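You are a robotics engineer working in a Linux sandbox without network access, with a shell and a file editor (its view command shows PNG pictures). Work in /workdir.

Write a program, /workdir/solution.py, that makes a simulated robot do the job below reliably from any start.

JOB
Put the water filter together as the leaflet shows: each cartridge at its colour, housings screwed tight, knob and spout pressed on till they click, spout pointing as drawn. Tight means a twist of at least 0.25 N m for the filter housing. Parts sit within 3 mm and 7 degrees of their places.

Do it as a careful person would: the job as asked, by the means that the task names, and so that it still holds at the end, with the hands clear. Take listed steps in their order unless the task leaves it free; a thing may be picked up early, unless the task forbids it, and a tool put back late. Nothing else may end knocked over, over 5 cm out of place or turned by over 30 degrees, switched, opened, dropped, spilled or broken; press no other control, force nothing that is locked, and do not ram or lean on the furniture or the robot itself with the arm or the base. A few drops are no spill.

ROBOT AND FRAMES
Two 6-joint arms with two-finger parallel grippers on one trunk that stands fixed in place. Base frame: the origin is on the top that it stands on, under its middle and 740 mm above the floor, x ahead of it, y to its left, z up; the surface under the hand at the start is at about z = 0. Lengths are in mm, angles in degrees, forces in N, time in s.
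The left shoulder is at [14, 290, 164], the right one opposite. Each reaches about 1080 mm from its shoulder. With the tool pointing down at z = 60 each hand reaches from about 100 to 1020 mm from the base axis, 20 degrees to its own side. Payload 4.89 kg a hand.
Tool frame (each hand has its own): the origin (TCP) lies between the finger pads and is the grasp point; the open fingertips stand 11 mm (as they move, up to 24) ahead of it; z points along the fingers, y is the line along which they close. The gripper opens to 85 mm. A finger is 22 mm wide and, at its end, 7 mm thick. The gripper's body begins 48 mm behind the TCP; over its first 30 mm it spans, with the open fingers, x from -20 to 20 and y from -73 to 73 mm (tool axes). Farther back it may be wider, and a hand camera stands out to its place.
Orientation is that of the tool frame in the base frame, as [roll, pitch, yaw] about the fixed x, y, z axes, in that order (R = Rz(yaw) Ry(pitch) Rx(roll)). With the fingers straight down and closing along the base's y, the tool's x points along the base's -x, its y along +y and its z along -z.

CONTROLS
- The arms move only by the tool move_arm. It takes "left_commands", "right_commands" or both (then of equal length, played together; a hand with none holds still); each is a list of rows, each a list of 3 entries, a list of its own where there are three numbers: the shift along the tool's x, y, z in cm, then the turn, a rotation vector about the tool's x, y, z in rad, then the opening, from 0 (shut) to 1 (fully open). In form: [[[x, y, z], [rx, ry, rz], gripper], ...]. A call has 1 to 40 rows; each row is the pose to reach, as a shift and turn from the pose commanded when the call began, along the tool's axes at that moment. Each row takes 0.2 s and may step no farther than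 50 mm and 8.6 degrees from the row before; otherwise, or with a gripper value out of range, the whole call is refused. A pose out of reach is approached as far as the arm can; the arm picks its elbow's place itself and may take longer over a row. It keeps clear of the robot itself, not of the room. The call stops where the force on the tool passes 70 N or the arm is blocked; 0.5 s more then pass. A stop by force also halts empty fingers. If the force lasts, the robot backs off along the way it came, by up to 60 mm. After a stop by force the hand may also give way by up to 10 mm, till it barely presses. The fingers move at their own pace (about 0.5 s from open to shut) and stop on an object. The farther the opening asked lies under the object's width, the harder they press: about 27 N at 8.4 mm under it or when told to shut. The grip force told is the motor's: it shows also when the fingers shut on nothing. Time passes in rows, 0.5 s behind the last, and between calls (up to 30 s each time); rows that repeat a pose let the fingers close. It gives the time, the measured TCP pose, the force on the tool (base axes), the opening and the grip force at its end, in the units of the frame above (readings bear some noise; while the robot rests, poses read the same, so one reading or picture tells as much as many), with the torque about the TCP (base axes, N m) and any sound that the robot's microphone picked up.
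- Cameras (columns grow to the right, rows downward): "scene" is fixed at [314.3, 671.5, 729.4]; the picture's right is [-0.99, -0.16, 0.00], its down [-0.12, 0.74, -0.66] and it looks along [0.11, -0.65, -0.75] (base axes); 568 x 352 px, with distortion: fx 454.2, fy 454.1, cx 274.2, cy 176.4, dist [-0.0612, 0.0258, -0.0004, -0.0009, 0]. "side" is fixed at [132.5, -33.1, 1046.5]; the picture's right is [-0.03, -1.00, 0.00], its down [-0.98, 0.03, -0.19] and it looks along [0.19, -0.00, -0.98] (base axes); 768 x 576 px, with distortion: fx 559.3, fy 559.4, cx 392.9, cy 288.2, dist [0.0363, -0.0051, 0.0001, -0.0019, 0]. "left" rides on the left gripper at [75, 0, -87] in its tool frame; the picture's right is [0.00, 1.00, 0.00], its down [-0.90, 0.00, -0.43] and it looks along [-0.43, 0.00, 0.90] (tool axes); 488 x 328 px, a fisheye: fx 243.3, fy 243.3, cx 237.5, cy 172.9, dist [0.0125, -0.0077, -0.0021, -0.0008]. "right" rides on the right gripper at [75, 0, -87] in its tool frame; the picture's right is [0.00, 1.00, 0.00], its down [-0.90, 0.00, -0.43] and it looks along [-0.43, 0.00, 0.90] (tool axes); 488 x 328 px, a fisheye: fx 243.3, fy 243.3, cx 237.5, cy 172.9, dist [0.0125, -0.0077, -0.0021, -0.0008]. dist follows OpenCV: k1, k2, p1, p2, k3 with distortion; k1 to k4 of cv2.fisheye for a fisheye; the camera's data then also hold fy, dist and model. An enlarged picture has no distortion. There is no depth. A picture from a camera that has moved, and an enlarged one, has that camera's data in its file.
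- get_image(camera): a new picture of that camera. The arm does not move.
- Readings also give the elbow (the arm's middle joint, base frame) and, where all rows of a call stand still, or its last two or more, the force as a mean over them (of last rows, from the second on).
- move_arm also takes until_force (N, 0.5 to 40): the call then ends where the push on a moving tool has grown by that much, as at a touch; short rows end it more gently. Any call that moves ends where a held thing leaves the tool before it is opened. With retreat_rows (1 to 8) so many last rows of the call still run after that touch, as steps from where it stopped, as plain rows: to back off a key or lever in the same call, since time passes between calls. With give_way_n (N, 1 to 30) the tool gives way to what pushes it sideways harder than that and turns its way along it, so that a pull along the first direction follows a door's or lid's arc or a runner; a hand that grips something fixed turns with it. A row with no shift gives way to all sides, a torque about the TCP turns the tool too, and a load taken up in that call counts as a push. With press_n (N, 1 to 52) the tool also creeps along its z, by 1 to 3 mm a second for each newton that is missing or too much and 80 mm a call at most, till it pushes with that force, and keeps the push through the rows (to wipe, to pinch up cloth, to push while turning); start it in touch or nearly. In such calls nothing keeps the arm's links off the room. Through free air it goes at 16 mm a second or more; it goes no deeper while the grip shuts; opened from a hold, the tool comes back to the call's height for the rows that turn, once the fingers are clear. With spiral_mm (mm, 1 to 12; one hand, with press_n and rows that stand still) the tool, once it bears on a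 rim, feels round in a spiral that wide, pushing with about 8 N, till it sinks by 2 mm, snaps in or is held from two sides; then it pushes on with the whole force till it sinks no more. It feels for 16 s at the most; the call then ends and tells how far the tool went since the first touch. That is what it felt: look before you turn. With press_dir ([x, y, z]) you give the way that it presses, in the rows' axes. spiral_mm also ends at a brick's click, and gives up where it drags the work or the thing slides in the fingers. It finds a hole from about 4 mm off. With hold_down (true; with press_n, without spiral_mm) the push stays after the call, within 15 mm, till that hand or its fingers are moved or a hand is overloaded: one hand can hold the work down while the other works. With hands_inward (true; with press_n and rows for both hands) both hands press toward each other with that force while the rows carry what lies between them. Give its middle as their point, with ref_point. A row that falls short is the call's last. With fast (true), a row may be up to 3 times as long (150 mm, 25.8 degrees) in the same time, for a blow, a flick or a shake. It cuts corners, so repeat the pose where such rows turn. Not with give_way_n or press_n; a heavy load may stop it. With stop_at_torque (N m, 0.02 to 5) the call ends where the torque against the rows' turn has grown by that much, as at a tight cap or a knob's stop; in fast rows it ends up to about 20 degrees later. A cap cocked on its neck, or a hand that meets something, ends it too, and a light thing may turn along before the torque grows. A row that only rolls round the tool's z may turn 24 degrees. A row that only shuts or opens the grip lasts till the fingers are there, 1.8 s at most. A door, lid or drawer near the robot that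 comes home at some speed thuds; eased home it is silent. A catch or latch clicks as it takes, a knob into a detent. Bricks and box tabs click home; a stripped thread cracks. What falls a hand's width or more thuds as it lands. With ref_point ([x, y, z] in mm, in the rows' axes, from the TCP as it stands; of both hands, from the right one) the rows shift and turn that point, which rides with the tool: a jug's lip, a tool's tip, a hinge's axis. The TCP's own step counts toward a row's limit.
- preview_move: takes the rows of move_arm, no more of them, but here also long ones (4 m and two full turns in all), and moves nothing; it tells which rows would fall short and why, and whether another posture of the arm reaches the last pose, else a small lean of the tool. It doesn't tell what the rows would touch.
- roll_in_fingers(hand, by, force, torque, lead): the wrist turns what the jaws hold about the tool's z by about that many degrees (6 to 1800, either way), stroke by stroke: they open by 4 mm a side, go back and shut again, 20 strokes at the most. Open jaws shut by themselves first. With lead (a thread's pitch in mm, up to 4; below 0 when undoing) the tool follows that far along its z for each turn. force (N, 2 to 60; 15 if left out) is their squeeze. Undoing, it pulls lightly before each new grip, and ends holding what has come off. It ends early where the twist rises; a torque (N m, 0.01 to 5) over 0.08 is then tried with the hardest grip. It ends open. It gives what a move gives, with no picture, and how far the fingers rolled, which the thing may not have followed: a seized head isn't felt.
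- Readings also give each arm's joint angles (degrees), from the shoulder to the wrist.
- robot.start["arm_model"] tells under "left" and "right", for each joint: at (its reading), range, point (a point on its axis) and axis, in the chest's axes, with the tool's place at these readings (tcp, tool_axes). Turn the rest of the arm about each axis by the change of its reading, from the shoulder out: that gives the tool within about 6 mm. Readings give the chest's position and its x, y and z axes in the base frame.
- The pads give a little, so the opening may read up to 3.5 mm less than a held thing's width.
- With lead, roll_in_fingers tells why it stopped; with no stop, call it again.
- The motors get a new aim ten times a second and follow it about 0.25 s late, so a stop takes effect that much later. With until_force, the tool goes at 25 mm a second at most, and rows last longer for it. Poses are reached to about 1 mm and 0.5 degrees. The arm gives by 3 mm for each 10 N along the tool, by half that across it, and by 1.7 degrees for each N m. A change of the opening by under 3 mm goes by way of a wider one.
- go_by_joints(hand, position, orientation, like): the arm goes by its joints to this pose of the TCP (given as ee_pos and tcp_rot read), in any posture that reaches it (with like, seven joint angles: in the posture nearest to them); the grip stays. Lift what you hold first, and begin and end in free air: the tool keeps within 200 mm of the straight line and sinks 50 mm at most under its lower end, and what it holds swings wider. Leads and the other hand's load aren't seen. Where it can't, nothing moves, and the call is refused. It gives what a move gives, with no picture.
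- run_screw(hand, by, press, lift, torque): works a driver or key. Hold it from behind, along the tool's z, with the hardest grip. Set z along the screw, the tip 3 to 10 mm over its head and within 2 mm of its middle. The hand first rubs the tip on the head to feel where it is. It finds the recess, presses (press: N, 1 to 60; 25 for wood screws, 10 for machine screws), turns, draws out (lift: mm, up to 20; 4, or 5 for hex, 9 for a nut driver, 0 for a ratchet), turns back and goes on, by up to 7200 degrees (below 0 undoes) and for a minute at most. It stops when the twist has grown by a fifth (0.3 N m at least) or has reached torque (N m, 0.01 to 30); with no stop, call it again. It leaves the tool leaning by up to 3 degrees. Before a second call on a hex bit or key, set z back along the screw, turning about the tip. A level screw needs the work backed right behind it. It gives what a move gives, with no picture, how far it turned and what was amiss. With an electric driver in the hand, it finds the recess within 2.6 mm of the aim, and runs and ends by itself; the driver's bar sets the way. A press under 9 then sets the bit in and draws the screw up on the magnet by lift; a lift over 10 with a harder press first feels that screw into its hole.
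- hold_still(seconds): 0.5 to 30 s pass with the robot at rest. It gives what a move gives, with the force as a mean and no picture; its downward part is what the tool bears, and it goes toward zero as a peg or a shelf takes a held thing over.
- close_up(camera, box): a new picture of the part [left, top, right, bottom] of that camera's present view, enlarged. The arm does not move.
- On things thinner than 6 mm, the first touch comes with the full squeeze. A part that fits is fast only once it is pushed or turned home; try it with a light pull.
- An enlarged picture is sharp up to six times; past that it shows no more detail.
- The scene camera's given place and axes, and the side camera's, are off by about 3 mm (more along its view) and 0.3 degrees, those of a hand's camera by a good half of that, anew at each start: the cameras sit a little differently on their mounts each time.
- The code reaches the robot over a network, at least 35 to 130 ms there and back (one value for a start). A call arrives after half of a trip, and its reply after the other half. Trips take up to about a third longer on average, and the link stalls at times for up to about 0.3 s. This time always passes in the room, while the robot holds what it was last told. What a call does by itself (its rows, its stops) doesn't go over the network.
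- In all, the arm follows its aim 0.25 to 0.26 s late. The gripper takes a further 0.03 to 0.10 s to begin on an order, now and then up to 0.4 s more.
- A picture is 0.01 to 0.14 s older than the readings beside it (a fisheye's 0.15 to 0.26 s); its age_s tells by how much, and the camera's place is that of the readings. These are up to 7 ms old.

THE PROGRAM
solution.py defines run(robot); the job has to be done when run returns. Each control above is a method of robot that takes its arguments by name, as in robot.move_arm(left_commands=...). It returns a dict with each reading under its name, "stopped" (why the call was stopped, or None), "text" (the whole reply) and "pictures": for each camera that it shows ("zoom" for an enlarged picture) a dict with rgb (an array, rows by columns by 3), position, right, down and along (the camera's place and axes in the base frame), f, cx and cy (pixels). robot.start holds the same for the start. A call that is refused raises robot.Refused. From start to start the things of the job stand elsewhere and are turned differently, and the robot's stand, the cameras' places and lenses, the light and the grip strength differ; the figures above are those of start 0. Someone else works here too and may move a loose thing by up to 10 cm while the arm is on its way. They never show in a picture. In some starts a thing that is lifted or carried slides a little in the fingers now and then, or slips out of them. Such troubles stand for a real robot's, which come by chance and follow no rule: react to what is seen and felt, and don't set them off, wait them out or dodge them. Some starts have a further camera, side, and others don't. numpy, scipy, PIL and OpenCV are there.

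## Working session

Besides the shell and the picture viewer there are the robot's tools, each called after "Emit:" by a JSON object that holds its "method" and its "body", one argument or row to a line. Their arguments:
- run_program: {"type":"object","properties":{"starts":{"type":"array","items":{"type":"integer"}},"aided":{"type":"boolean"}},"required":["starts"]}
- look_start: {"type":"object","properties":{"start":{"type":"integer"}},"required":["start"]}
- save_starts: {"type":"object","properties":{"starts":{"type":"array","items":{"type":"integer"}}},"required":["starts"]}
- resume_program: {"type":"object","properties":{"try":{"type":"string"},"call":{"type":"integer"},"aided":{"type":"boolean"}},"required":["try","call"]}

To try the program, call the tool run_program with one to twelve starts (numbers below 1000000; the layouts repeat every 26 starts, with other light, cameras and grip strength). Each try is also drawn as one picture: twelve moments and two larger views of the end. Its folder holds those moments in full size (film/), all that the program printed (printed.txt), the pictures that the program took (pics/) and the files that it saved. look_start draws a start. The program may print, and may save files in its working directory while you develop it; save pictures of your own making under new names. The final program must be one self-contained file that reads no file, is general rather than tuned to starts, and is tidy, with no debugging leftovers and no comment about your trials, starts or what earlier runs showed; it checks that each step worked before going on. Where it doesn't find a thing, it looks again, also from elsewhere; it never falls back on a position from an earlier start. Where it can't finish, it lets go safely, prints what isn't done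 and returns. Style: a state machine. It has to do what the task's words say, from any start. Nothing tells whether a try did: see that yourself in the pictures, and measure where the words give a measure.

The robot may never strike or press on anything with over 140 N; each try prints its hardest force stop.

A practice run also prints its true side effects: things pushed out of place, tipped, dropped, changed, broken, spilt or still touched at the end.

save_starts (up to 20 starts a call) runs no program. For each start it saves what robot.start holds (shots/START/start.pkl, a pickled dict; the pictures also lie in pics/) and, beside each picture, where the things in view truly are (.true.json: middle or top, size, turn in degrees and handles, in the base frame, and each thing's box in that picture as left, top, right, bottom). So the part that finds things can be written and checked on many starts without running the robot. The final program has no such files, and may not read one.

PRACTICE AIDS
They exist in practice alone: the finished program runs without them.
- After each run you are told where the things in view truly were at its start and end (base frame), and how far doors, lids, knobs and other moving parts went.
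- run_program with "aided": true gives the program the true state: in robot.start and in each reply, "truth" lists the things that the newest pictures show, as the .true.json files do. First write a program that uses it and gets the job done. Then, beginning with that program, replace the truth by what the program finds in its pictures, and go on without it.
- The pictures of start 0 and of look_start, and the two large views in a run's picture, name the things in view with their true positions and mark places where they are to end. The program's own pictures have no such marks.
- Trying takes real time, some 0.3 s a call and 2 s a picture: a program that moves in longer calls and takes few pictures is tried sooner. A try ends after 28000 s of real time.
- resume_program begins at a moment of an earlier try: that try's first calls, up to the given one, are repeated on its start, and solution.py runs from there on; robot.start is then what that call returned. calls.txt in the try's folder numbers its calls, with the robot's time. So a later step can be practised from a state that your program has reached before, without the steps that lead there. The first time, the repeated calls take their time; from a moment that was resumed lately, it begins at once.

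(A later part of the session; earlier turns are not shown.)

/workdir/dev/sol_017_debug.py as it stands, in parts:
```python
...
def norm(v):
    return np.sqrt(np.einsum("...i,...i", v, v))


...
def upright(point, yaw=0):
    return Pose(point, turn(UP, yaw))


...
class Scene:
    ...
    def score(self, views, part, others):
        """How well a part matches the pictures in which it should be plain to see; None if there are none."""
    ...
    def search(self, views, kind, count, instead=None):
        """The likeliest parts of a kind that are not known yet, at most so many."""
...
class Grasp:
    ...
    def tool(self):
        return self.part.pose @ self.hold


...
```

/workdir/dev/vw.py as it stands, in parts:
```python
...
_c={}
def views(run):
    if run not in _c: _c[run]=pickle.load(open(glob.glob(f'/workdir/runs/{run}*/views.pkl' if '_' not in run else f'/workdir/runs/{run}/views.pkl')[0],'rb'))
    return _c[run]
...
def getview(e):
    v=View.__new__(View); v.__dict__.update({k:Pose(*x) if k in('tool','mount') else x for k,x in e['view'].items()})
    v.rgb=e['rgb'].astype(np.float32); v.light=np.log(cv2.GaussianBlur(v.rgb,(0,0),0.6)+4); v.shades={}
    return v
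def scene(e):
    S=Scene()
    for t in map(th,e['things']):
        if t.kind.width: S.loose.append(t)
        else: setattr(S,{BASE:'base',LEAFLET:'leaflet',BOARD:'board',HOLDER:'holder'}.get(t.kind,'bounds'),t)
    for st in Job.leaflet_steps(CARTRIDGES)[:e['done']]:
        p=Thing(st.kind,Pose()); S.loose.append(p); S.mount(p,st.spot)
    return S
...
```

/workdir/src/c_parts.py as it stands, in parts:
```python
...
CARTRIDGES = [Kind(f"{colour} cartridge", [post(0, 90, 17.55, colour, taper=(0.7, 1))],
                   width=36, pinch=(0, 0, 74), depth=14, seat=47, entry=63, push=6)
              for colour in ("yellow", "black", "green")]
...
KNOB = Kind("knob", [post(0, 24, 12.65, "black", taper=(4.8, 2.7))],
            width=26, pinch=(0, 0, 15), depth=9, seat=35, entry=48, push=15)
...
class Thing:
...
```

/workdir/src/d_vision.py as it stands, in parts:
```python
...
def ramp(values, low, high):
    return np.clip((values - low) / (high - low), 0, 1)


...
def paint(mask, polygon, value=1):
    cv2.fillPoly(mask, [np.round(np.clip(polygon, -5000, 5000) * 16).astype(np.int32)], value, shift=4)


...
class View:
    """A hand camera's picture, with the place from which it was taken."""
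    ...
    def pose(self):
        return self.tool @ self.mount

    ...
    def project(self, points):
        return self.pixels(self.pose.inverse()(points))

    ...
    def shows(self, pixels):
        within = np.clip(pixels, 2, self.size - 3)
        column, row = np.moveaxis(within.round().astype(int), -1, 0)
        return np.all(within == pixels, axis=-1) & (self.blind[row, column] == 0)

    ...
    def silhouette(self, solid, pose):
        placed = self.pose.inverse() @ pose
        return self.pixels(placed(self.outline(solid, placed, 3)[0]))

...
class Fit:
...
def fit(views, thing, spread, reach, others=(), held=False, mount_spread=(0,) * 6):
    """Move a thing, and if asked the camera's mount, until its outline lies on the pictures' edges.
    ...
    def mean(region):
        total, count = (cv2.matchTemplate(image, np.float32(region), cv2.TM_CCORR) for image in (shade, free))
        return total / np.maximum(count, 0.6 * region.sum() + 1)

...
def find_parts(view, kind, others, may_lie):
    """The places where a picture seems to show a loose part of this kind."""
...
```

```bash
cd /workdir && export OMP_NUM_THREADS=1; python3 dev/vw.py 2 700 019_start6:45 019_start6:48 019_start11:43 019_start8:43
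```

```text
(no output)
```

```bash
cd /workdir && export OMP_NUM_THREADS=1; python3 dev/vw.py 2 700 019_start6:44 019_start6:45 019_start11:43 019_start8:44
```

```text
(no output)
```

View /tmp/m.png

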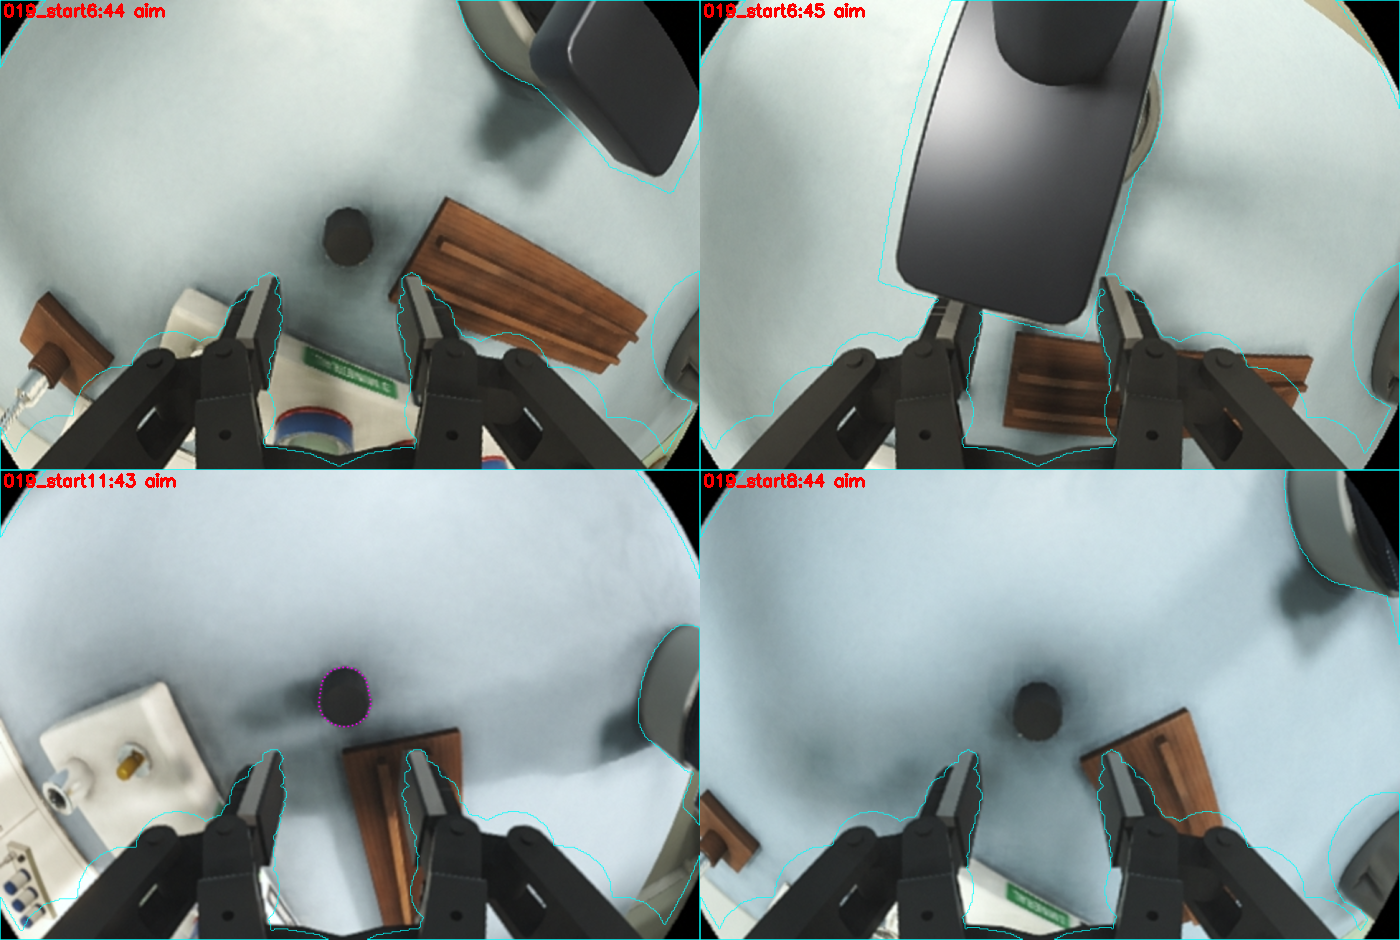

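```bash
cd /workdir && export OMP_NUM_THREADS=1; cat > dev/bk.py <<'EOF'
from vw import *
import os
# darkness of the true black parts and their surroundings
for run in sorted(os.path.basename(d) for d in glob.glob('/workdir/runs/01[79]_start*')):
    out=[]
    for i,e in enumerate(views(run)):
        if e['state'] not in ('aim','survey') : continue
        for t in e['truth']:
            k=KNOB if 'knob' in t['name'] else CARTRIDGES[1] if 'carbon' in t['name'] else None
            if k is None or t['tilt']>3 or t['foot_top_z'][0]>3: continue
            v=getview(e)
            if not v.is_fisheye: continue
            P=Thing(k,upright(np.r_[t['centre'][:2],0]))
            if not v.shows(v.project(P.skin)).all(): continue
            if e['state']=='aim' and norm(v.tool.p[:2]-P.pose.p[:2])>40: continue
            if e['state']=='survey' and i>1: continue
            m=np.zeros(v.blind.shape,np.uint8); paint(m,v.silhouette(k.solids[0],P.pose))
            b=v.light.mean(2); usual=np.median(b[v.blind==0])
            ins=cv2.erode(m,np.ones((3,3)))>0; ring=(cv2.dilate(m,np.ones((9,9)))>0)&~(cv2.dilate(m,np.ones((3,3)))>0)
            out.append('%s%s %.2f/%.2f(%.2f)'%(e['state'][0],k.name[0],usual-np.median(b[ins]),usual-np.median(b[ring]),usual-np.percentile(b[ring],10)))
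    _c.clear() if False else None
    print(run[4:],'%.0f'%np.exp(usual),' '.join(out[:8]))
EOF
python3 dev/bk.py
```

```text
start1 179 sb 1.03/0.19(0.50) sk 0.35/-0.22(-0.17) sb 1.11/0.05(0.42) sk 0.74/0.10(0.18) ab 1.03/0.16(0.60) ak 1.30/0.39(0.72)
start2 173 sk 0.98/0.11(0.37) sb 1.03/0.08(0.30) sk 0.74/-0.06(0.10) ab 1.03/0.20(0.60) ak 0.85/0.13(0.91)
start4 176 sb 1.03/0.10(0.26) sk 0.77/0.06(0.25) sb 1.02/0.10(0.31) sk 0.71/-0.08(0.00) ab 0.97/0.13(0.69) ak 0.44/-0.06(0.76)
start0 167 sb 0.91/0.12(0.36) sk 0.86/-0.05(0.12) sb 1.08/0.09(0.35) sk 0.57/-0.05(0.10) ab 0.98/0.10(0.61) ak 1.27/0.31(0.76)
start10 160 sb 0.95/0.11(0.51) sk 0.96/-0.04(0.07) sb 1.06/0.07(0.33) sk 0.70/0.14(0.25) ab 0.98/0.15(0.55) ak 1.28/0.50(0.70)
start11 202 sb 1.10/0.20(0.46) sk 0.44/-0.15(0.14) sb 1.01/0.15(0.32) sk 0.71/-0.05(0.11) ab 1.09/0.30(0.65) ak 1.44/0.55(1.09)
start12 173 sb 1.04/0.19(0.38) sk 0.19/-0.17(0.01) sb 1.08/0.06(0.22) sk 0.96/0.06(0.18) ab 1.02/0.14(0.43) ak 1.40/0.42(1.02)
start13 188 sb 0.97/0.20(0.38) sk 0.40/-0.11(0.10) sb 1.01/0.05(0.32) sk 0.61/-0.02(0.16) ab 0.97/0.18(0.61) ak 1.23/0.14(1.03)
start14 197 sb 1.00/0.14(0.30) sk 0.12/-0.20(-0.10) sb 1.07/0.02(0.33) sk 1.08/0.11(0.33) ab 0.99/0.13(0.36) ak 1.40/0.29(1.00)
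start3 180 sb 1.07/0.18(0.41) sk 0.40/-0.17(-0.08) sb 1.05/0.08(0.29) sk 0.75/0.04(0.24) ab 1.05/0.19(0.67) ak 1.26/0.60(1.09)
start5 185 sb 1.08/0.12(0.50) sk 0.12/-0.26(-0.02) sb 1.08/0.08(0.40) sk 0.74/0.05(0.26) ab 1.09/0.22(0.66) ak 1.31/0.53(0.76)
start6 188 sb 1.09/0.09(0.29) sk 0.11/-0.22(0.05) sb 1.17/0.13(0.51) sk 0.92/0.02(0.18) ab 1.09/0.03(0.42) ak 1.33/0.74(0.87) ak 1.30/0.66(0.90)
start7 165 sk 0.62/0.08(0.31) sb 1.06/0.10(0.31) sk 0.45/0.16(0.32) ab 0.99/0.11(0.28) ak 1.24/0.32(0.69)
start8 194 sb 0.96/0.12(0.34) sk 0.60/-0.05(0.07) sb 1.03/0.02(0.30) sk 0.71/-0.01(0.12) ab 0.98/0.16(0.36) ak 1.38/0.70(0.90)
start9 167 sb 1.04/0.12(0.37) sk 0.62/-0.08(0.77) sb 1.02/0.13(0.40) sk 0.94/0.06(0.84) ab 1.05/0.19(0.58)
```

```bash
cd /workdir && for d in runs/017_start* runs/019_start*; do echo "$d: $(grep -E '^(!!!|CHOOSE .*sb0.25)' $d/log.txt | cut -c1-70 | uniq -c | head -4 | tr '\n' ';' | tr -s ' ')"; done; cat runs/019_start12/printed.txt | head; ls runs/019_start12
```

```text
runs/017_start1: 
runs/017_start2: 
runs/017_start4: 
runs/019_start0: 
runs/019_start10: 
runs/019_start11:  2 !!! aim Setback the knob is not where it was seen; 7 !!! choose Setback no hand can reach the knob;
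runs/019_start12:  1 !!! grasp Setback the housing slipped out of the fingers;
runs/019_start13:  2 !!! carry Setback the housing slipped out of the fingers;
runs/019_start14:  1 CHOOSE [10 spout sb0.25] t=574 real=893 #213; 1 CHOOSE [10 spout sb0.25] t=620 real=1004 #237;
runs/019_start3:  1 !!! check Setback the knob is not to be seen on its seat; 8 !!! choose Setback no hand can reach the knob;
runs/019_start5:  1 CHOOSE [10 spout sb0.25] t=580 real=912 #264; 1 CHOOSE [10 spout sb0.25] t=626 real=1013 #289;
runs/019_start6:  1 CHOOSE [5 green cartridge sb0.25] t=243 real=383 #210; 1 CHOOSE [5 green cartridge sb0.25] t=266 real=413 #225; 1 CHOOSE [9 knob sb0.25] t=614 real=913 #289; 2 !!! aim Setback the knob is not where it was seen;
runs/019_start7: 
runs/019_start8:  1 CHOOSE [9 knob sb0.25] t=573 real=907 #207; 8 !!! choose Setback no hand can reach the knob;
runs/019_start9:  1 !!! grasp Setback the black cartridge slipped out of the fingers; 1 !!! recover Setback the left arm did not get to its goal: stopped in r; 3 !!! aim Setback the black cartridge is not where it was seen; 1 !!! choose Setback no black cartridge is to be seen;
grasp: the housing slipped out of the fingers
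The water filter is assembled.
t 634.8 real 1009 calls 265
calls.txt
film
film.png
log.txt
pics
printed.txt
solution.py
views.pkl
```

```bash
cd /workdir && export OMP_NUM_THREADS=1; grep -n -B2 -A32 "^GRASP \[4 black" runs/019_start9/log.txt | cut -c1-200 | head -60; python3 dev/vw.py 2 600 019_start3:44 019_start3:43
```

```text
159-   #106 look 26
160-     fit v26 black cartridge sup 0.81 ev 48 at [380.5 315.    0. ] moved [1.1 4.5 0. ] turned 0.0 err [0.5 0.  0. ] tilt 0.0/0  (1)
161:GRASP [4 black cartridge sb0] t=176 real=312 #106
162-   #107 l1  [380.9, 316.4, 131.5] [179.8, -0.1, -165.2] F [-1.1, 0.1, 0.1] Mz 0.04 gap 53.9 
163-   #108 l10 {'until_force': 4} [381.0, 313.9, 83.3] [179.9, 0.2, -164.9] F [0.8, 0.4, -0.8] Mz -0.01 gap 53.9 
164-   #109 l1  [381.0, 313.8, 83.5] [179.9, 0.2, -164.9] F [0.7, 0.2, -0.3] Mz -0.05 gap 35.2 
165-   #110 l4  [379.5, 315.7, 131.5] [-180.0, 0.2, -164.8] F [0.6, 0.4, -0.5] Mz -0.01 gap 23.8 
166-!!! grasp Setback the black cartridge slipped out of the fingers
167-RECOVER [4 black cartridge sb1] t=182 real=320 #110
168-   #111 l5  [379.4, 315.6, 136.0] [-180.0, 0.2, -164.8] F [0.1, 0.9, 0.4] Mz 0.02 gap 27.2 stopped in row 2 (left hand): the held thing left the tool; the commanded pose is now the measured one
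169-!!! recover Setback the left arm did not get to its goal: stopped in row 2 (left hand): the held thing left the tool; the commanded pose is now the measured one
170-RECOVER [4 black cartridge sb2] t=183 real=321 #111
171-   #112 l1  [379.4, 315.6, 136.0] [-180.0, 0.2, -164.8] F [-0.3, 0.5, 0.6] Mz 0.02 gap 53.7 
172-   #113 l5  [378.3, 315.7, 196.0] [-180.0, 0.3, -164.8] F [-0.6, 0.1, -0.2] Mz -0.01 gap 53.7 
173-SURVEY [4 black cartridge sb2] t=186 real=323 #113
174-   #115 l8  [384.8, 239.3, 428.5] [179.9, -14.9, -179.9] F [0.1, -0.2, -0.2] Mz 0.01 gap 53.7 
175-   #116 look 27
176-   #118 l11  [107.7, 181.9, 621.7] [-180.0, 0.2, 135.1] F [0.5, -0.7, -0.9] Mz 0.01 gap 53.7 
177-   #120 r10  [388.4, -139.7, 429.4] [-179.8, -15.1, -179.9] F [0.5, 0.2, -1.4] Mz -0.02 gap 85.3 
178-   #121 look 28
179-     scene base [351.  80.   0.]; leaflet [522. 101.   0.]; seal boar [193. 116.   0.]; spout hol [ 461. -197.    0.]; green car [295. 349.   0.]; housing [ 352. -151.    0.]; housing [ 315. -352.
180-CHOOSE [4 black cartridge sb2] t=194 real=339 #121
181-   #123 r10  [112.8, -179.7, 620.3] [-179.8, 0.0, -135.0] F [0.0, -0.1, 0.2] Mz 0.01 gap 85.3 
182-   #125 l19  [385.1, 334.9, 87.5] [179.9, -44.9, -135.0] F [0.7, -0.4, -1.0] Mz -0.02 gap 53.7 
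183-     grasp left slant 45 cost 118 [384.5 337.1  24.4]
184-AIM [4 black cartridge sb2] t=205 real=349 #125
185-   #126 look 29
186-     fit v29 black cartridge sup 0.24 ev 52 at [331.6 277.2  18. ] moved [ 4.  -3.1  0. ] turned 2.2 err [ 1.2  1.2 -0. ] tilt 90.0/90  (1)
187-!!! aim Setback the black cartridge is not where it was seen
188-RECOVER [4 black cartridge sb3] t=205 real=353 #126
189-   #127 l6  [384.6, 337.0, 143.3] [180.0, -44.9, -135.0] F [0.3, 0.2, -0.5] Mz 0.0 gap 53.7 
190-SURVEY [4 black cartridge sb3] t=207 real=354 #127
191-   #129 l10  [385.7, 238.3, 431.7] [-179.9, -15.0, 179.8] F [-0.1, 0.4, 0.3] Mz -0.04 gap 53.7 
192-   #130 look 30
193-   #132 l11  [110.9, 180.6, 620.7] [179.9, 0.0, 135.1] F [-0.8, 0.7, -0.5] Mz 0.01 gap 53.7 
--
265-   #208 look 46
266-     fit v46 black cartridge sup 0.27 ev 54 at [330.8 277.5  18. ] moved [-0.2 -2.6  0. ] turned 2.2 err [0.4 1.5 0. ] tilt 90.0/90  (1)
267:GRASP [4 black cartridge sb6] t=370 real=573 #208
268-   #209 l1  [383.8, 337.2, 72.6] [179.9, -45.0, -132.8] F [0.5, 0.4, -0.2] Mz 0.0 gap 53.7 
269-   #210 l10 {'until_force': 4} [387.6, 336.9, 24.4] [179.9, -45.0, -132.8] F [-0.6, 0.5, 1.0] Mz -0.01 gap 53.7 
270-   #211 l1  [387.6, 336.9, 24.5] [179.9, -44.9, -132.8] F [-1.3, 0.0, -0.1] Mz 0.02 gap 35.5 
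271-   #212 l5  [386.6, 335.3, 73.1] [179.8, -44.9, -132.8] F [0.0, 0.0, -1.2] Mz -0.01 gap 35.5 
272-CARRY [4 black cartridge sb6] t=377 real=578 #212
273-   #214 l25  [348.1, 116.7, 158.4] [-179.8, 44.9, -179.2] F [-1.0, 0.2, 0.2] Mz 0.02 gap 35.5 
274-ALIGN [4 black cartridge sb6] t=383 real=585 #214
275-   #215 look 47
276-     fit v47 black cartridge HELD sup 0.86 ev 84 at [356.3 116.4  74.6] moved [-0.3 -0.1  2.9] turned 0.2 err [ 1.6 -0.6 -0.4] tilt 0.4/180  (1)
277-     fit v47 base sup 0.85 ev 108 at [354.2  79.4   0. ] moved [ 0.2 -1.4  0. ] turned 0.2 err [ 1.7 -0.4  0. ] tilt 0.0/0  (1)
278-   #216 l1  [344.8, 114.2, 161.5] [-179.7, 45.4, -179.1] F [0.8, -0.5, -0.7] Mz 0.0 gap 35.5 
279-   #217 look 48
280-     fit v48 black cartridge HELD sup 0.86 ev 83 at [353.7 114.3  77.8] moved [ 0.1  0.  -0.2] turned 0.5 err [ 2.   0.4 -0.2] tilt 0.4/180  (1)
281-     fit v48 base sup 0.89 ev 111 at [353.9  79.5   0. ] moved [-0.3  0.   0. ] turned 0.0 err [ 1.4 -0.4  0. ] tilt 0.0/0  (1)
282-INSERT [4 black cartridge sb6] t=384 real=589 #217
283-   #218 l1  [343.9, 114.5, 156.0] [-179.7, 45.4, -179.1] F [0.1, 0.8, 0.5] Mz 0.0 gap 35.5 
284-   #219 l15 {'until_force': 3} [343.4, 114.6, 146.3] [-179.6, 45.9, -179.0] F [-0.2, -0.2, 1.2] Mz 0.01 gap 35.5 stopped in row 8 (left hand): touch
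285-   #220 l8 {'press_n': 8, 'spiral_mm': 4} [342.9, 115.5, 145.7] [-179.5, 45.9, 179.8] F [-1.1, -1.3, 3.7] Mz -0.01 gap 35.2 the left tool went since the first touch: [-0.3, 0.9, -0.7]
286-!!! insert Setback the black cartridge does not find its seat
287-RECOVER [4 black cartridge sb7] t=405 real=621 #220
288-   #221 l5  [342.0, 116.3, 203.4] [-179.7, 45.4, -179.1] F [0.1, -0.8, -0.3] Mz 0.0 gap 35.2 
```

View /tmp/m.png

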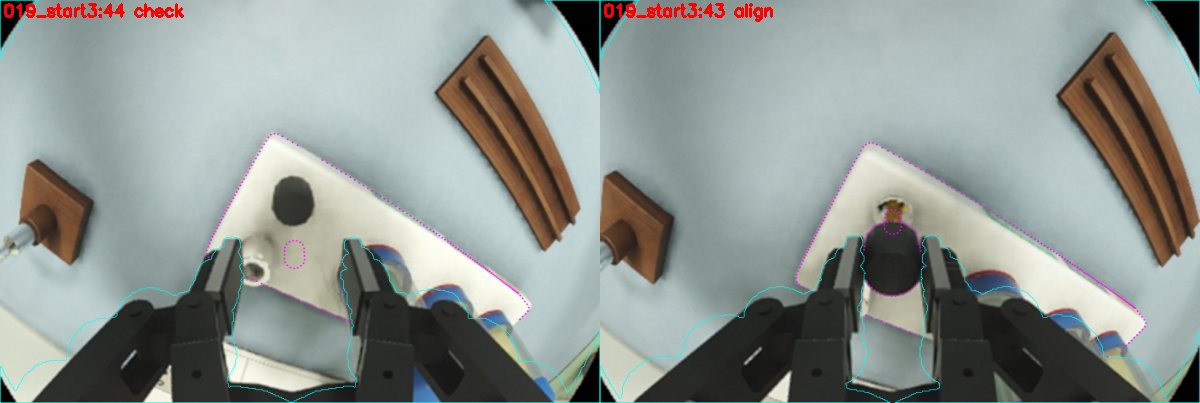

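```bash
cd /workdir && grep -n -A8 "^CHECK \[9 knob" runs/019_start3/log.txt | cut -c1-200 | head -12;  grep -A75 "CHOOSE \[10 spout sb0\]" runs/019_start14/log.txt | cut -c1-190 | grep -v preview| head -48; grep -B3 -A3 "CHOOSE \[5 green cartridge sb0.25" runs/019_start6/log.txt | cut -c1-170
```

```text
339:CHECK [9 knob sb0] t=555 real=858 #208
340-   #209 look 44
341-     fit v44 base sup 0.54 ev 55 at [356.6  76.9   0. ] moved [ 2.6 -1.1  0. ] turned 1.1 err [-13.9   0.1   0. ] tilt 0.0/0  (3)
342-     fit v44 knob sup 0.00 ev 0 at [387.3 214.4  35. ] moved [0. 0. 0.] turned 0.0 err [ 62.3 274.4   0. ] tilt 0.0/0  (1)
343-!!! check Setback the knob is not to be seen on its seat
344-RECOVER [9 knob sb1] t=555 real=861 #209
345-   #210 r6  [325.7, -60.6, 186.8] [179.8, 0.1, -150.1] F [-0.3, -0.2, 0.2] Mz 0.01 gap 43.9 
346-SURVEY [9 knob sb1] t=558 real=862 #210
347-   #212 r15  [110.2, -179.6, 621.8] [-179.9, 0.2, -135.0] F [0.5, 0.2, -0.2] Mz 0.02 gap 43.9 
CHOOSE [10 spout sb0] t=571 real=886 #210
   #212 r11  [504.6, -332.5, 222.3] [179.9, 0.1, 174.0] F [0.3, 1.0, 0.1] Mz -0.03 gap 27.7 
     grasp right slant 0 cost 26 [ 504.9 -332.4  162.6]
AIM [10 spout sb0] t=574 real=888 #212
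   #213 look 45
     fit v45 spout holder sup 0.76 ev 50 at [ 498.3 -329.7    0. ] moved [-1.7  2.2  0. ] turned 0.3 err [0.3 0.3 0. ] tilt 0.0/0  (1)
CHOOSE [10 spout sb0.25] t=574 real=893 #213
   #215 r12  [498.4, -334.4, 221.6] [-180.0, -0.3, 96.1] F [-0.2, 0.1, -0.4] Mz 0.0 gap 27.7 
     grasp right slant 0 cost 27 [ 498.8 -334.6  162.6]
AIM [10 spout sb0.25] t=579 real=897 #215
   #216 look 46
     fit v46 spout holder sup 0.65 ev 47 at [ 497.5 -331.8    0. ] moved [-0.8 -2.1 -0. ] turned 0.0 err [-0.5 -1.8  0. ] tilt 0.0/0  (1)
   #217 look 47
     fit v47 spout sup 0.56 ev 48 at [ 498.4 -331.3   20. ] moved [1.  0.5 0. ] turned 2.3 err [ 0.2  0.3 -0. ] tilt 0.0/1  (1)
GRASP [10 spout sb0.25] t=579 real=901 #217
   #218 r1  [498.9, -337.0, 210.6] [-179.8, 0.1, 93.8] F [0.8, -0.9, 0.3] Mz 0.01 gap 27.7 
   #219 r10 {'until_force': 4} [499.2, -336.0, 162.3] [-179.8, 0.1, 93.8] F [0.2, -0.8, -0.3] Mz 0.0 gap 27.7 
   #220 r1  [499.1, -336.0, 162.4] [180.0, -0.4, 93.8] F [-0.1, 0.0, -0.3] Mz -0.01 gap 10.1 
   #221 r4  [498.7, -336.0, 210.2] [-179.9, -0.3, 93.8] F [0.3, 0.2, -1.2] Mz 0.02 gap 10.1 
CARRY [10 spout sb0.25] t=586 real=907 #221
   #223 r8  [427.6, -113.6, 217.2] [-180.0, -0.5, 89.6] F [-0.2, -0.6, -0.5] Mz 0.0 gap 10.1 
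ALIGN [10 spout sb0.25] t=589 real=910 #223
   #224 look 48
   #225 look 49
     fit v49 spout HELD sup 0.79 ev 127 at [ 427.9 -108.3   75.4] moved [ 0.3  0.1 -0.5] turned 1.2 err [ 0.8 -0.6  0.8] tilt 1.3/2  (1)
     fit v48 base sup 0.84 ev 58 at [405.3  29.1   0. ] moved [ 0.7 -0.   0. ] turned 0.2 err [1.8 0.1 0. ] tilt 0.0/0  (1)
   #226 r1  [428.8, -111.4, 217.2] [179.6, 1.0, 89.6] F [-0.6, 1.1, -0.7] Mz 0.03 gap 10.1 
   #227 look 50
   #228 look 51
     fit v51 spout HELD sup 0.79 ev 133 at [ 429.6 -108.3   75.3] moved [ 0.8 -0.2 -0.1] turned 0.9 err [ 1.1 -0.8 -0.1] tilt 0.8/0  (1)
     fit v50 base sup 0.85 ev 57 at [405.   29.3   0. ] moved [-0.2  0.2  0. ] turned 0.0 err [1.5 0.2 0. ] tilt 0.0/0  (1)
   #229 r1  [427.9, -110.0, 216.7] [179.8, 1.4, 89.6] F [-0.6, 0.5, -0.6] Mz 0.02 gap 10.1 
   #230 look 52
   #231 look 53
     fit v53 spout HELD sup 0.76 ev 127 at [ 428.5 -108.3   74.9] moved [-0.1  0.1  0. ] turned 0.0 err [ 0.3 -1.2 -0.2] tilt 0.2/0  (1)
     fit v52 base sup 0.78 ev 52 at [405.2  28.9   0. ] moved [ 0.1 -0.4  0. ] turned 0.0 err [ 1.7 -0.2  0. ] tilt 0.0/0  (1)
INSERT [10 spout sb0.25] t=606 real=981 #231
   #232 r1  [426.8, -110.0, 210.0] [179.4, 1.6, 89.6] F [0.4, 0.0, -1.2] Mz -0.04 gap 10.1 
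   #233 r20 {'until_force': 3} [427.1, -111.2, 175.4] [179.6, 1.5, 89.6] F [0.9, -2.4, 0.2] Mz 0.02 gap 10.1 heard: snap | stopped in row 20 (right hand): touch
CLICK [10 spout sb0.25] t=617 real=996 #233
RELEASE [10 spout sb0.25] t=617 real=996 #233
   #234 r1  [427.1, -110.0, 176.5] [179.6, 1.5, 89.6] F [0.0, 0.0, 0.0] Mz -0.02 gap 28.0 
   #235 r5  [426.8, -109.5, 236.2] [179.6, 1.5, 89.6] F [-0.5, -0.4, 0.0] Mz 0.0 gap 28.0 
CHECK [10 spout sb0.25] t=620 real=998 #235
   #236 look 54
     fit v54 base sup 0.81 ev 63 at [405.1  29.2   0. ] moved [-0.1  0.3  0. ] turned 0.0 err [1.6 0.1 0. ] tilt 0.0/0  (1)
   #237 look 55
     fit v55 spout sup 0.77 ev 77 at [ 428.1 -110.6   31.9] moved [ 0.2 -1.5 -1.1] turned 0.7 err [ 0.8 -1.1 -0.8] tilt 0.7/0  (1)
     grasp right slant 15 cost 55 [138.6 316.5  82.8]
AIM [5 green cartridge sb0] t=243 real=381 #209
   #210 look 31
CHOOSE [5 green cartridge sb0.25] t=243 real=383 #210
   #212 r8  [169.2, 342.3, 146.4] [-179.9, 0.4, -75.1] F [0.6, -0.5, -0.4] Mz 0.01 gap 54.0 
     grasp right slant 0 cost 32 [168.9 341.4  83.1]
AIM [5 green cartridge sb0.25] t=247 real=386 #212
--
   #225 look 34
     fit v34 base sup 0.81 ev 143 at [304.9  80.6   0. ] moved [0.  0.1 0. ] turned 0.0 err [ 1.4 -0.4  0. ] tilt 0.0/0  (1)
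     fit v34 green cartridge sup 0.95 ev 53 at [304.6  31.   46.5] moved [-0.4  0.4 -0.5] turned 0.3 err [ 0.8  0.1 -0.5] tilt 0.3/0  (1)
CHOOSE [5 green cartridge sb0.25] t=266 real=413 #225
CHOOSE [6 housing sb0] t=266 real=413 #225
   #227 r9  [110.3, -162.3, 166.8] [179.9, 0.2, -179.8] F [0.7, 0.5, 0.7] Mz 0.02 gap 73.2 
     grasp right slant 0 cost 12 [ 108.9 -161.9  107. ]
```

```bash
cd /workdir && export OMP_NUM_THREADS=1; cat dev/t.py; cat > dev/bk2.py <<'EOF'
from vw import *
import os
old=View.new_shade
def variant(lo,hi,top):
    def ns(self,colour):
        if colour!='black': return old(self,colour)
        bright = self.light.mean(axis=2); usual = np.median(bright[self.blind == 0])
        red, blue = np.moveaxis(self.light[..., ::2] - self.light[..., 1:2] - self.cast, 2, 0)
        span = int(min(self.focal * 80 / self.pose.p[2], 300))
        around = cv2.morphologyEx(np.where(self.blind, usual, bright), cv2.MORPH_CLOSE, np.ones((span, span), np.uint8))
        return np.clip((around-bright-lo)/(hi-lo),0,top) * ramp(np.hypot(red - 0.09, blue + 0.06), 0.32, 0.16)
    return ns
VARS={'old':old,'open':variant(.15,.75,3),'open2':variant(.1,.9,3)}
for run in sorted(os.path.basename(d) for d in glob.glob('/workdir/runs/01[79]_start*')):
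    E=views(run); line=run[4:].ljust(8)
    i0=next(i for i,e in enumerate(E) if e['state']=='calibrate')
    tk=[t for e in E[:2] for t in e['truth'] if 'knob' in t['name']][0]
    near=[e for e in E if e['state']=='aim' and e['done']==9 and norm(e['view']['tool'][0][:2]-tk['centre'][:2])<30][:1]
    for name,f in VARS.items():
        View.new_shade=f
        S=scene(E[i0]); S.loose=[p for p in S.loose if p.kind is not KNOB]; V=[getview(e) for e in E[:i0]]
        c=[(S.score(V,p,S.things) or 0,norm(p.pose.p[:2]-tk['centre'][:2])) for v in V for p in find_parts(v,KNOB,S.things,False)]
        line+=' | %s T %.2f F %.2f'%(name,max([s for s,d in c if d<14],default=0),max([s for s,d in c if d>=14],default=0))
        for e in near:
            S=scene(e); S.loose=[p for p in S.loose if p.kind is not KNOB]; v=getview(e); P=Thing(KNOB,upright(np.r_[tk['centre'][:2],0]))
            F=[S.score([v],p,S.things) or 0 for p in find_parts(v,KNOB,S.things,False) if norm(p.pose.p-P.pose.p)>14]
            line+=' near %.2f F %.2f sup %.2f'%(S.score([v],P,S.things) or -1,max(F,default=0),fit([v],P,(4,4,0,0,0,0),8,S.things).support)
    print(line); G['_c'].clear(); import vw; vw._c.clear()
EOF
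python3 dev/bk2.py
```

```text
from ds import *
import time
load_src(globals()); G=globals()
W=[SEAL]*3+CARTRIDGES+[HOUSING]*3+[KNOB,SPOUT]
for s,L in logs():
    T=truth_things(G,s); V=[mkview(G,e) for e in L if e['tag']=='survey']; t0=time.time(); out=[]
    S=Scene(); S.find_base(V); S.find_leaflet(V); S.find_supports(V); ok=S.complete(V,W)
    for t in S.things[1:]:
        d=min(norm(t.pose.p-u.pose.p) for u in T if u.kind is t.kind); sc=S.score(V,t,S.others(t)) if t in S.loose else fit(V,t,(2,2,0,0,0,1),3,S.loose).support if t.kind.colour else 0
        out.append('%s %.0f/%.0f'%(t.kind.name[:2],d,100*(sc or 0)))
    e=[e for e in L if e['tag']=='cal1']
    print(s,len(V),ok,'%.1fs'%(time.time()-t0),' '.join(out),e and ''.join(k.name[0] for k in S.read_labels(mkview(G,e[0],V[0].cast))))
start1   | old T 0.65 F 0.36 near 0.48 F 0.38 sup 0.64 | open T 0.89 F 0.36 near 1.30 F 0.00 sup 0.94 | open2 T 0.70 F 0.25 near 0.98 F 0.00 sup 0.94
start2   | old T 0.72 F 0.40 near 0.62 F 0.00 sup 0.58 | open T 1.02 F 0.40 near 1.15 F 0.00 sup 0.94 | open2 T 0.77 F 0.31 near 0.86 F 0.00 sup 0.94
start4   | old T 0.75 F 0.41 near 0.57 F 0.38 sup 0.65 | open T 0.94 F 0.42 near 0.95 F 0.43 sup 0.94 | open2 T 0.74 F 0.32 near 0.74 F 0.00 sup 0.93
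start0   | old T 0.70 F 0.40 near 0.54 F 0.00 sup 0.59 | open T 0.91 F 0.40 near 1.30 F 0.00 sup 0.89 | open2 T 0.71 F 0.00 near 0.98 F 0.00 sup 0.88
start10  | old T 0.71 F 0.36 near 0.41 F 0.00 sup 0.52 | open T 0.98 F 0.52 near 1.22 F 0.00 sup 0.84 | open2 T 0.76 F 0.00 near 0.92 F 0.00 sup 0.83
start11  | old T 0.70 F 0.45 near 0.31 F 0.00 sup 0.41 | open T 0.89 F 0.71 near 1.19 F 0.52 sup 0.77 | open2 T 0.69 F 0.55 near 0.89 F 0.39 sup 0.75
start12  | old T 0.67 F 0.35 near 0.41 F 0.00 sup 0.51 | open T 1.05 F 0.40 near 1.33 F 0.00 sup 0.83 | open2 T 0.81 F 0.32 near 1.00 F 0.00 sup 0.80
start13  | old T 0.65 F 0.32 near 0.63 F 0.47 sup 0.54 | open T 0.84 F 0.24 near 1.42 F 0.53 sup 0.93 | open2 T 0.66 F 0.00 near 1.08 F 0.40 sup 0.86
start14  | old T 0.64 F 0.38 near 0.50 F 0.38 sup 0.47 | open T 1.05 F 0.38 near 1.37 F 0.43 sup 0.93 | open2 T 0.82 F 0.00 near 1.03 F 0.00 sup 0.88
start3   | old T 0.64 F 0.40 near 0.41 F 0.35 sup 0.45 | open T 0.91 F 0.40 near 1.10 F 0.00 sup 0.91 | open2 T 0.71 F 0.30 near 0.83 F 0.00 sup 0.84
start5   | old T 0.68 F 0.41 near 0.35 F 0.50 sup 0.46 | open T 0.99 F 0.64 near 1.13 F 0.55 sup 0.94 | open2 T 0.77 F 0.50 near 0.85 F 0.42 sup 0.93
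start6   | old T 0.60 F 0.44 near 0.28 F 0.36 sup 0.19 | open T 0.93 F 0.47 near 1.05 F 0.43 sup 0.89 | open2 T 0.72 F 0.37 near 0.79 F 0.00 sup 0.87
start7   | old T 0.55 F 0.36 near 0.57 F 0.00 sup 0.60 | open T 0.68 F 0.43 near 1.31 F 0.00 sup 0.87 | open2 T 0.53 F 0.34 near 0.98 F 0.00 sup 0.87
start8   | old T 0.69 F 0.46 near 0.21 F 0.46 sup 0.08 | open T 0.90 F 0.47 near 1.03 F 0.60 sup 0.94 | open2 T 0.71 F 0.33 near 0.78 F 0.45 sup 0.86
start9   | old T 0.58 F 0.00 | open T 0.89 F 0.00 | open2 T 0.69 F 0.00
```

```bash
cd /workdir && python3 - <<'EOF'
import glob,re,numpy as np
for f in sorted(glob.glob('runs/01[6-9]_start*/log.txt')):
    out=[];first=False
    for l in open(f):
        if l.startswith('GRASP'): first=True
        if 'slipped' in l: out.append('OUT:'+l.split('the ')[1][:9])
        m=re.search(r'fit v\d+ (.*) HELD sup (\S+).* moved \[(.*?)\] turned (\S+)',l)
        if m:
            d=np.array(m[3].split(),float)
            if np.linalg.norm(d)>3 or float(m[4])>3: out.append('%s%s %.0f/%.0f'%(m[1][:7],'' if first else '*',np.linalg.norm(d),float(m[4])))
            first=False
    print(f[5:16],'; '.join(out))
EOF
```

```text
016_start1/ housing 7/6; housing* 7/4; housing* 7/0; housing* 3/2; housing* 5/3; housing 12/6; housing* 6/4; housing* 16/7; housing* 13/7; housing* 13/8; housing* 13/7
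016_start2/ 
016_start3/ housing 7/7; housing* 6/0; housing* 12/6; OUT:housing s; housing 8/6; housing* 6/0; housing 7/3; housing* 14/6; housing* 15/6
016_start4/ housing 6/6; housing* 13/8; housing* 6/0; housing 4/4; housing* 13/7; housing* 8/3; housing* 8/0; housing* 7/4; housing 7/6
017_start1/ seal 1/4; seal* 2/5; housing 7/6; housing* 6/6; housing 16/9; housing 15/8; knob 4/3; knob* 8/8
017_start2/ seal* 2/4; housing 6/5; housing 5/5; housing 8/7; spout 6/2
017_start4/ seal 4/10; seal* 2/6; housing 3/4; housing 4/4; housing 7/7; knob 5/1; spout* 5/2
018_start5/ 
018_start6/ 
018_start7/ 
019_start0/ housing 7/0; spout 3/2
019_start10 
019_start11 
019_start12 seal* 2/4; OUT:housing s
019_start13 OUT:housing s; OUT:housing s; housing 3/3
019_start14 seal 2/6
019_start3/ 
019_start5/ 
019_start6/ black c 24/1
019_start7/ 
019_start8/ housing 4/0; housing* 4/0
019_start9/ OUT:black car
```

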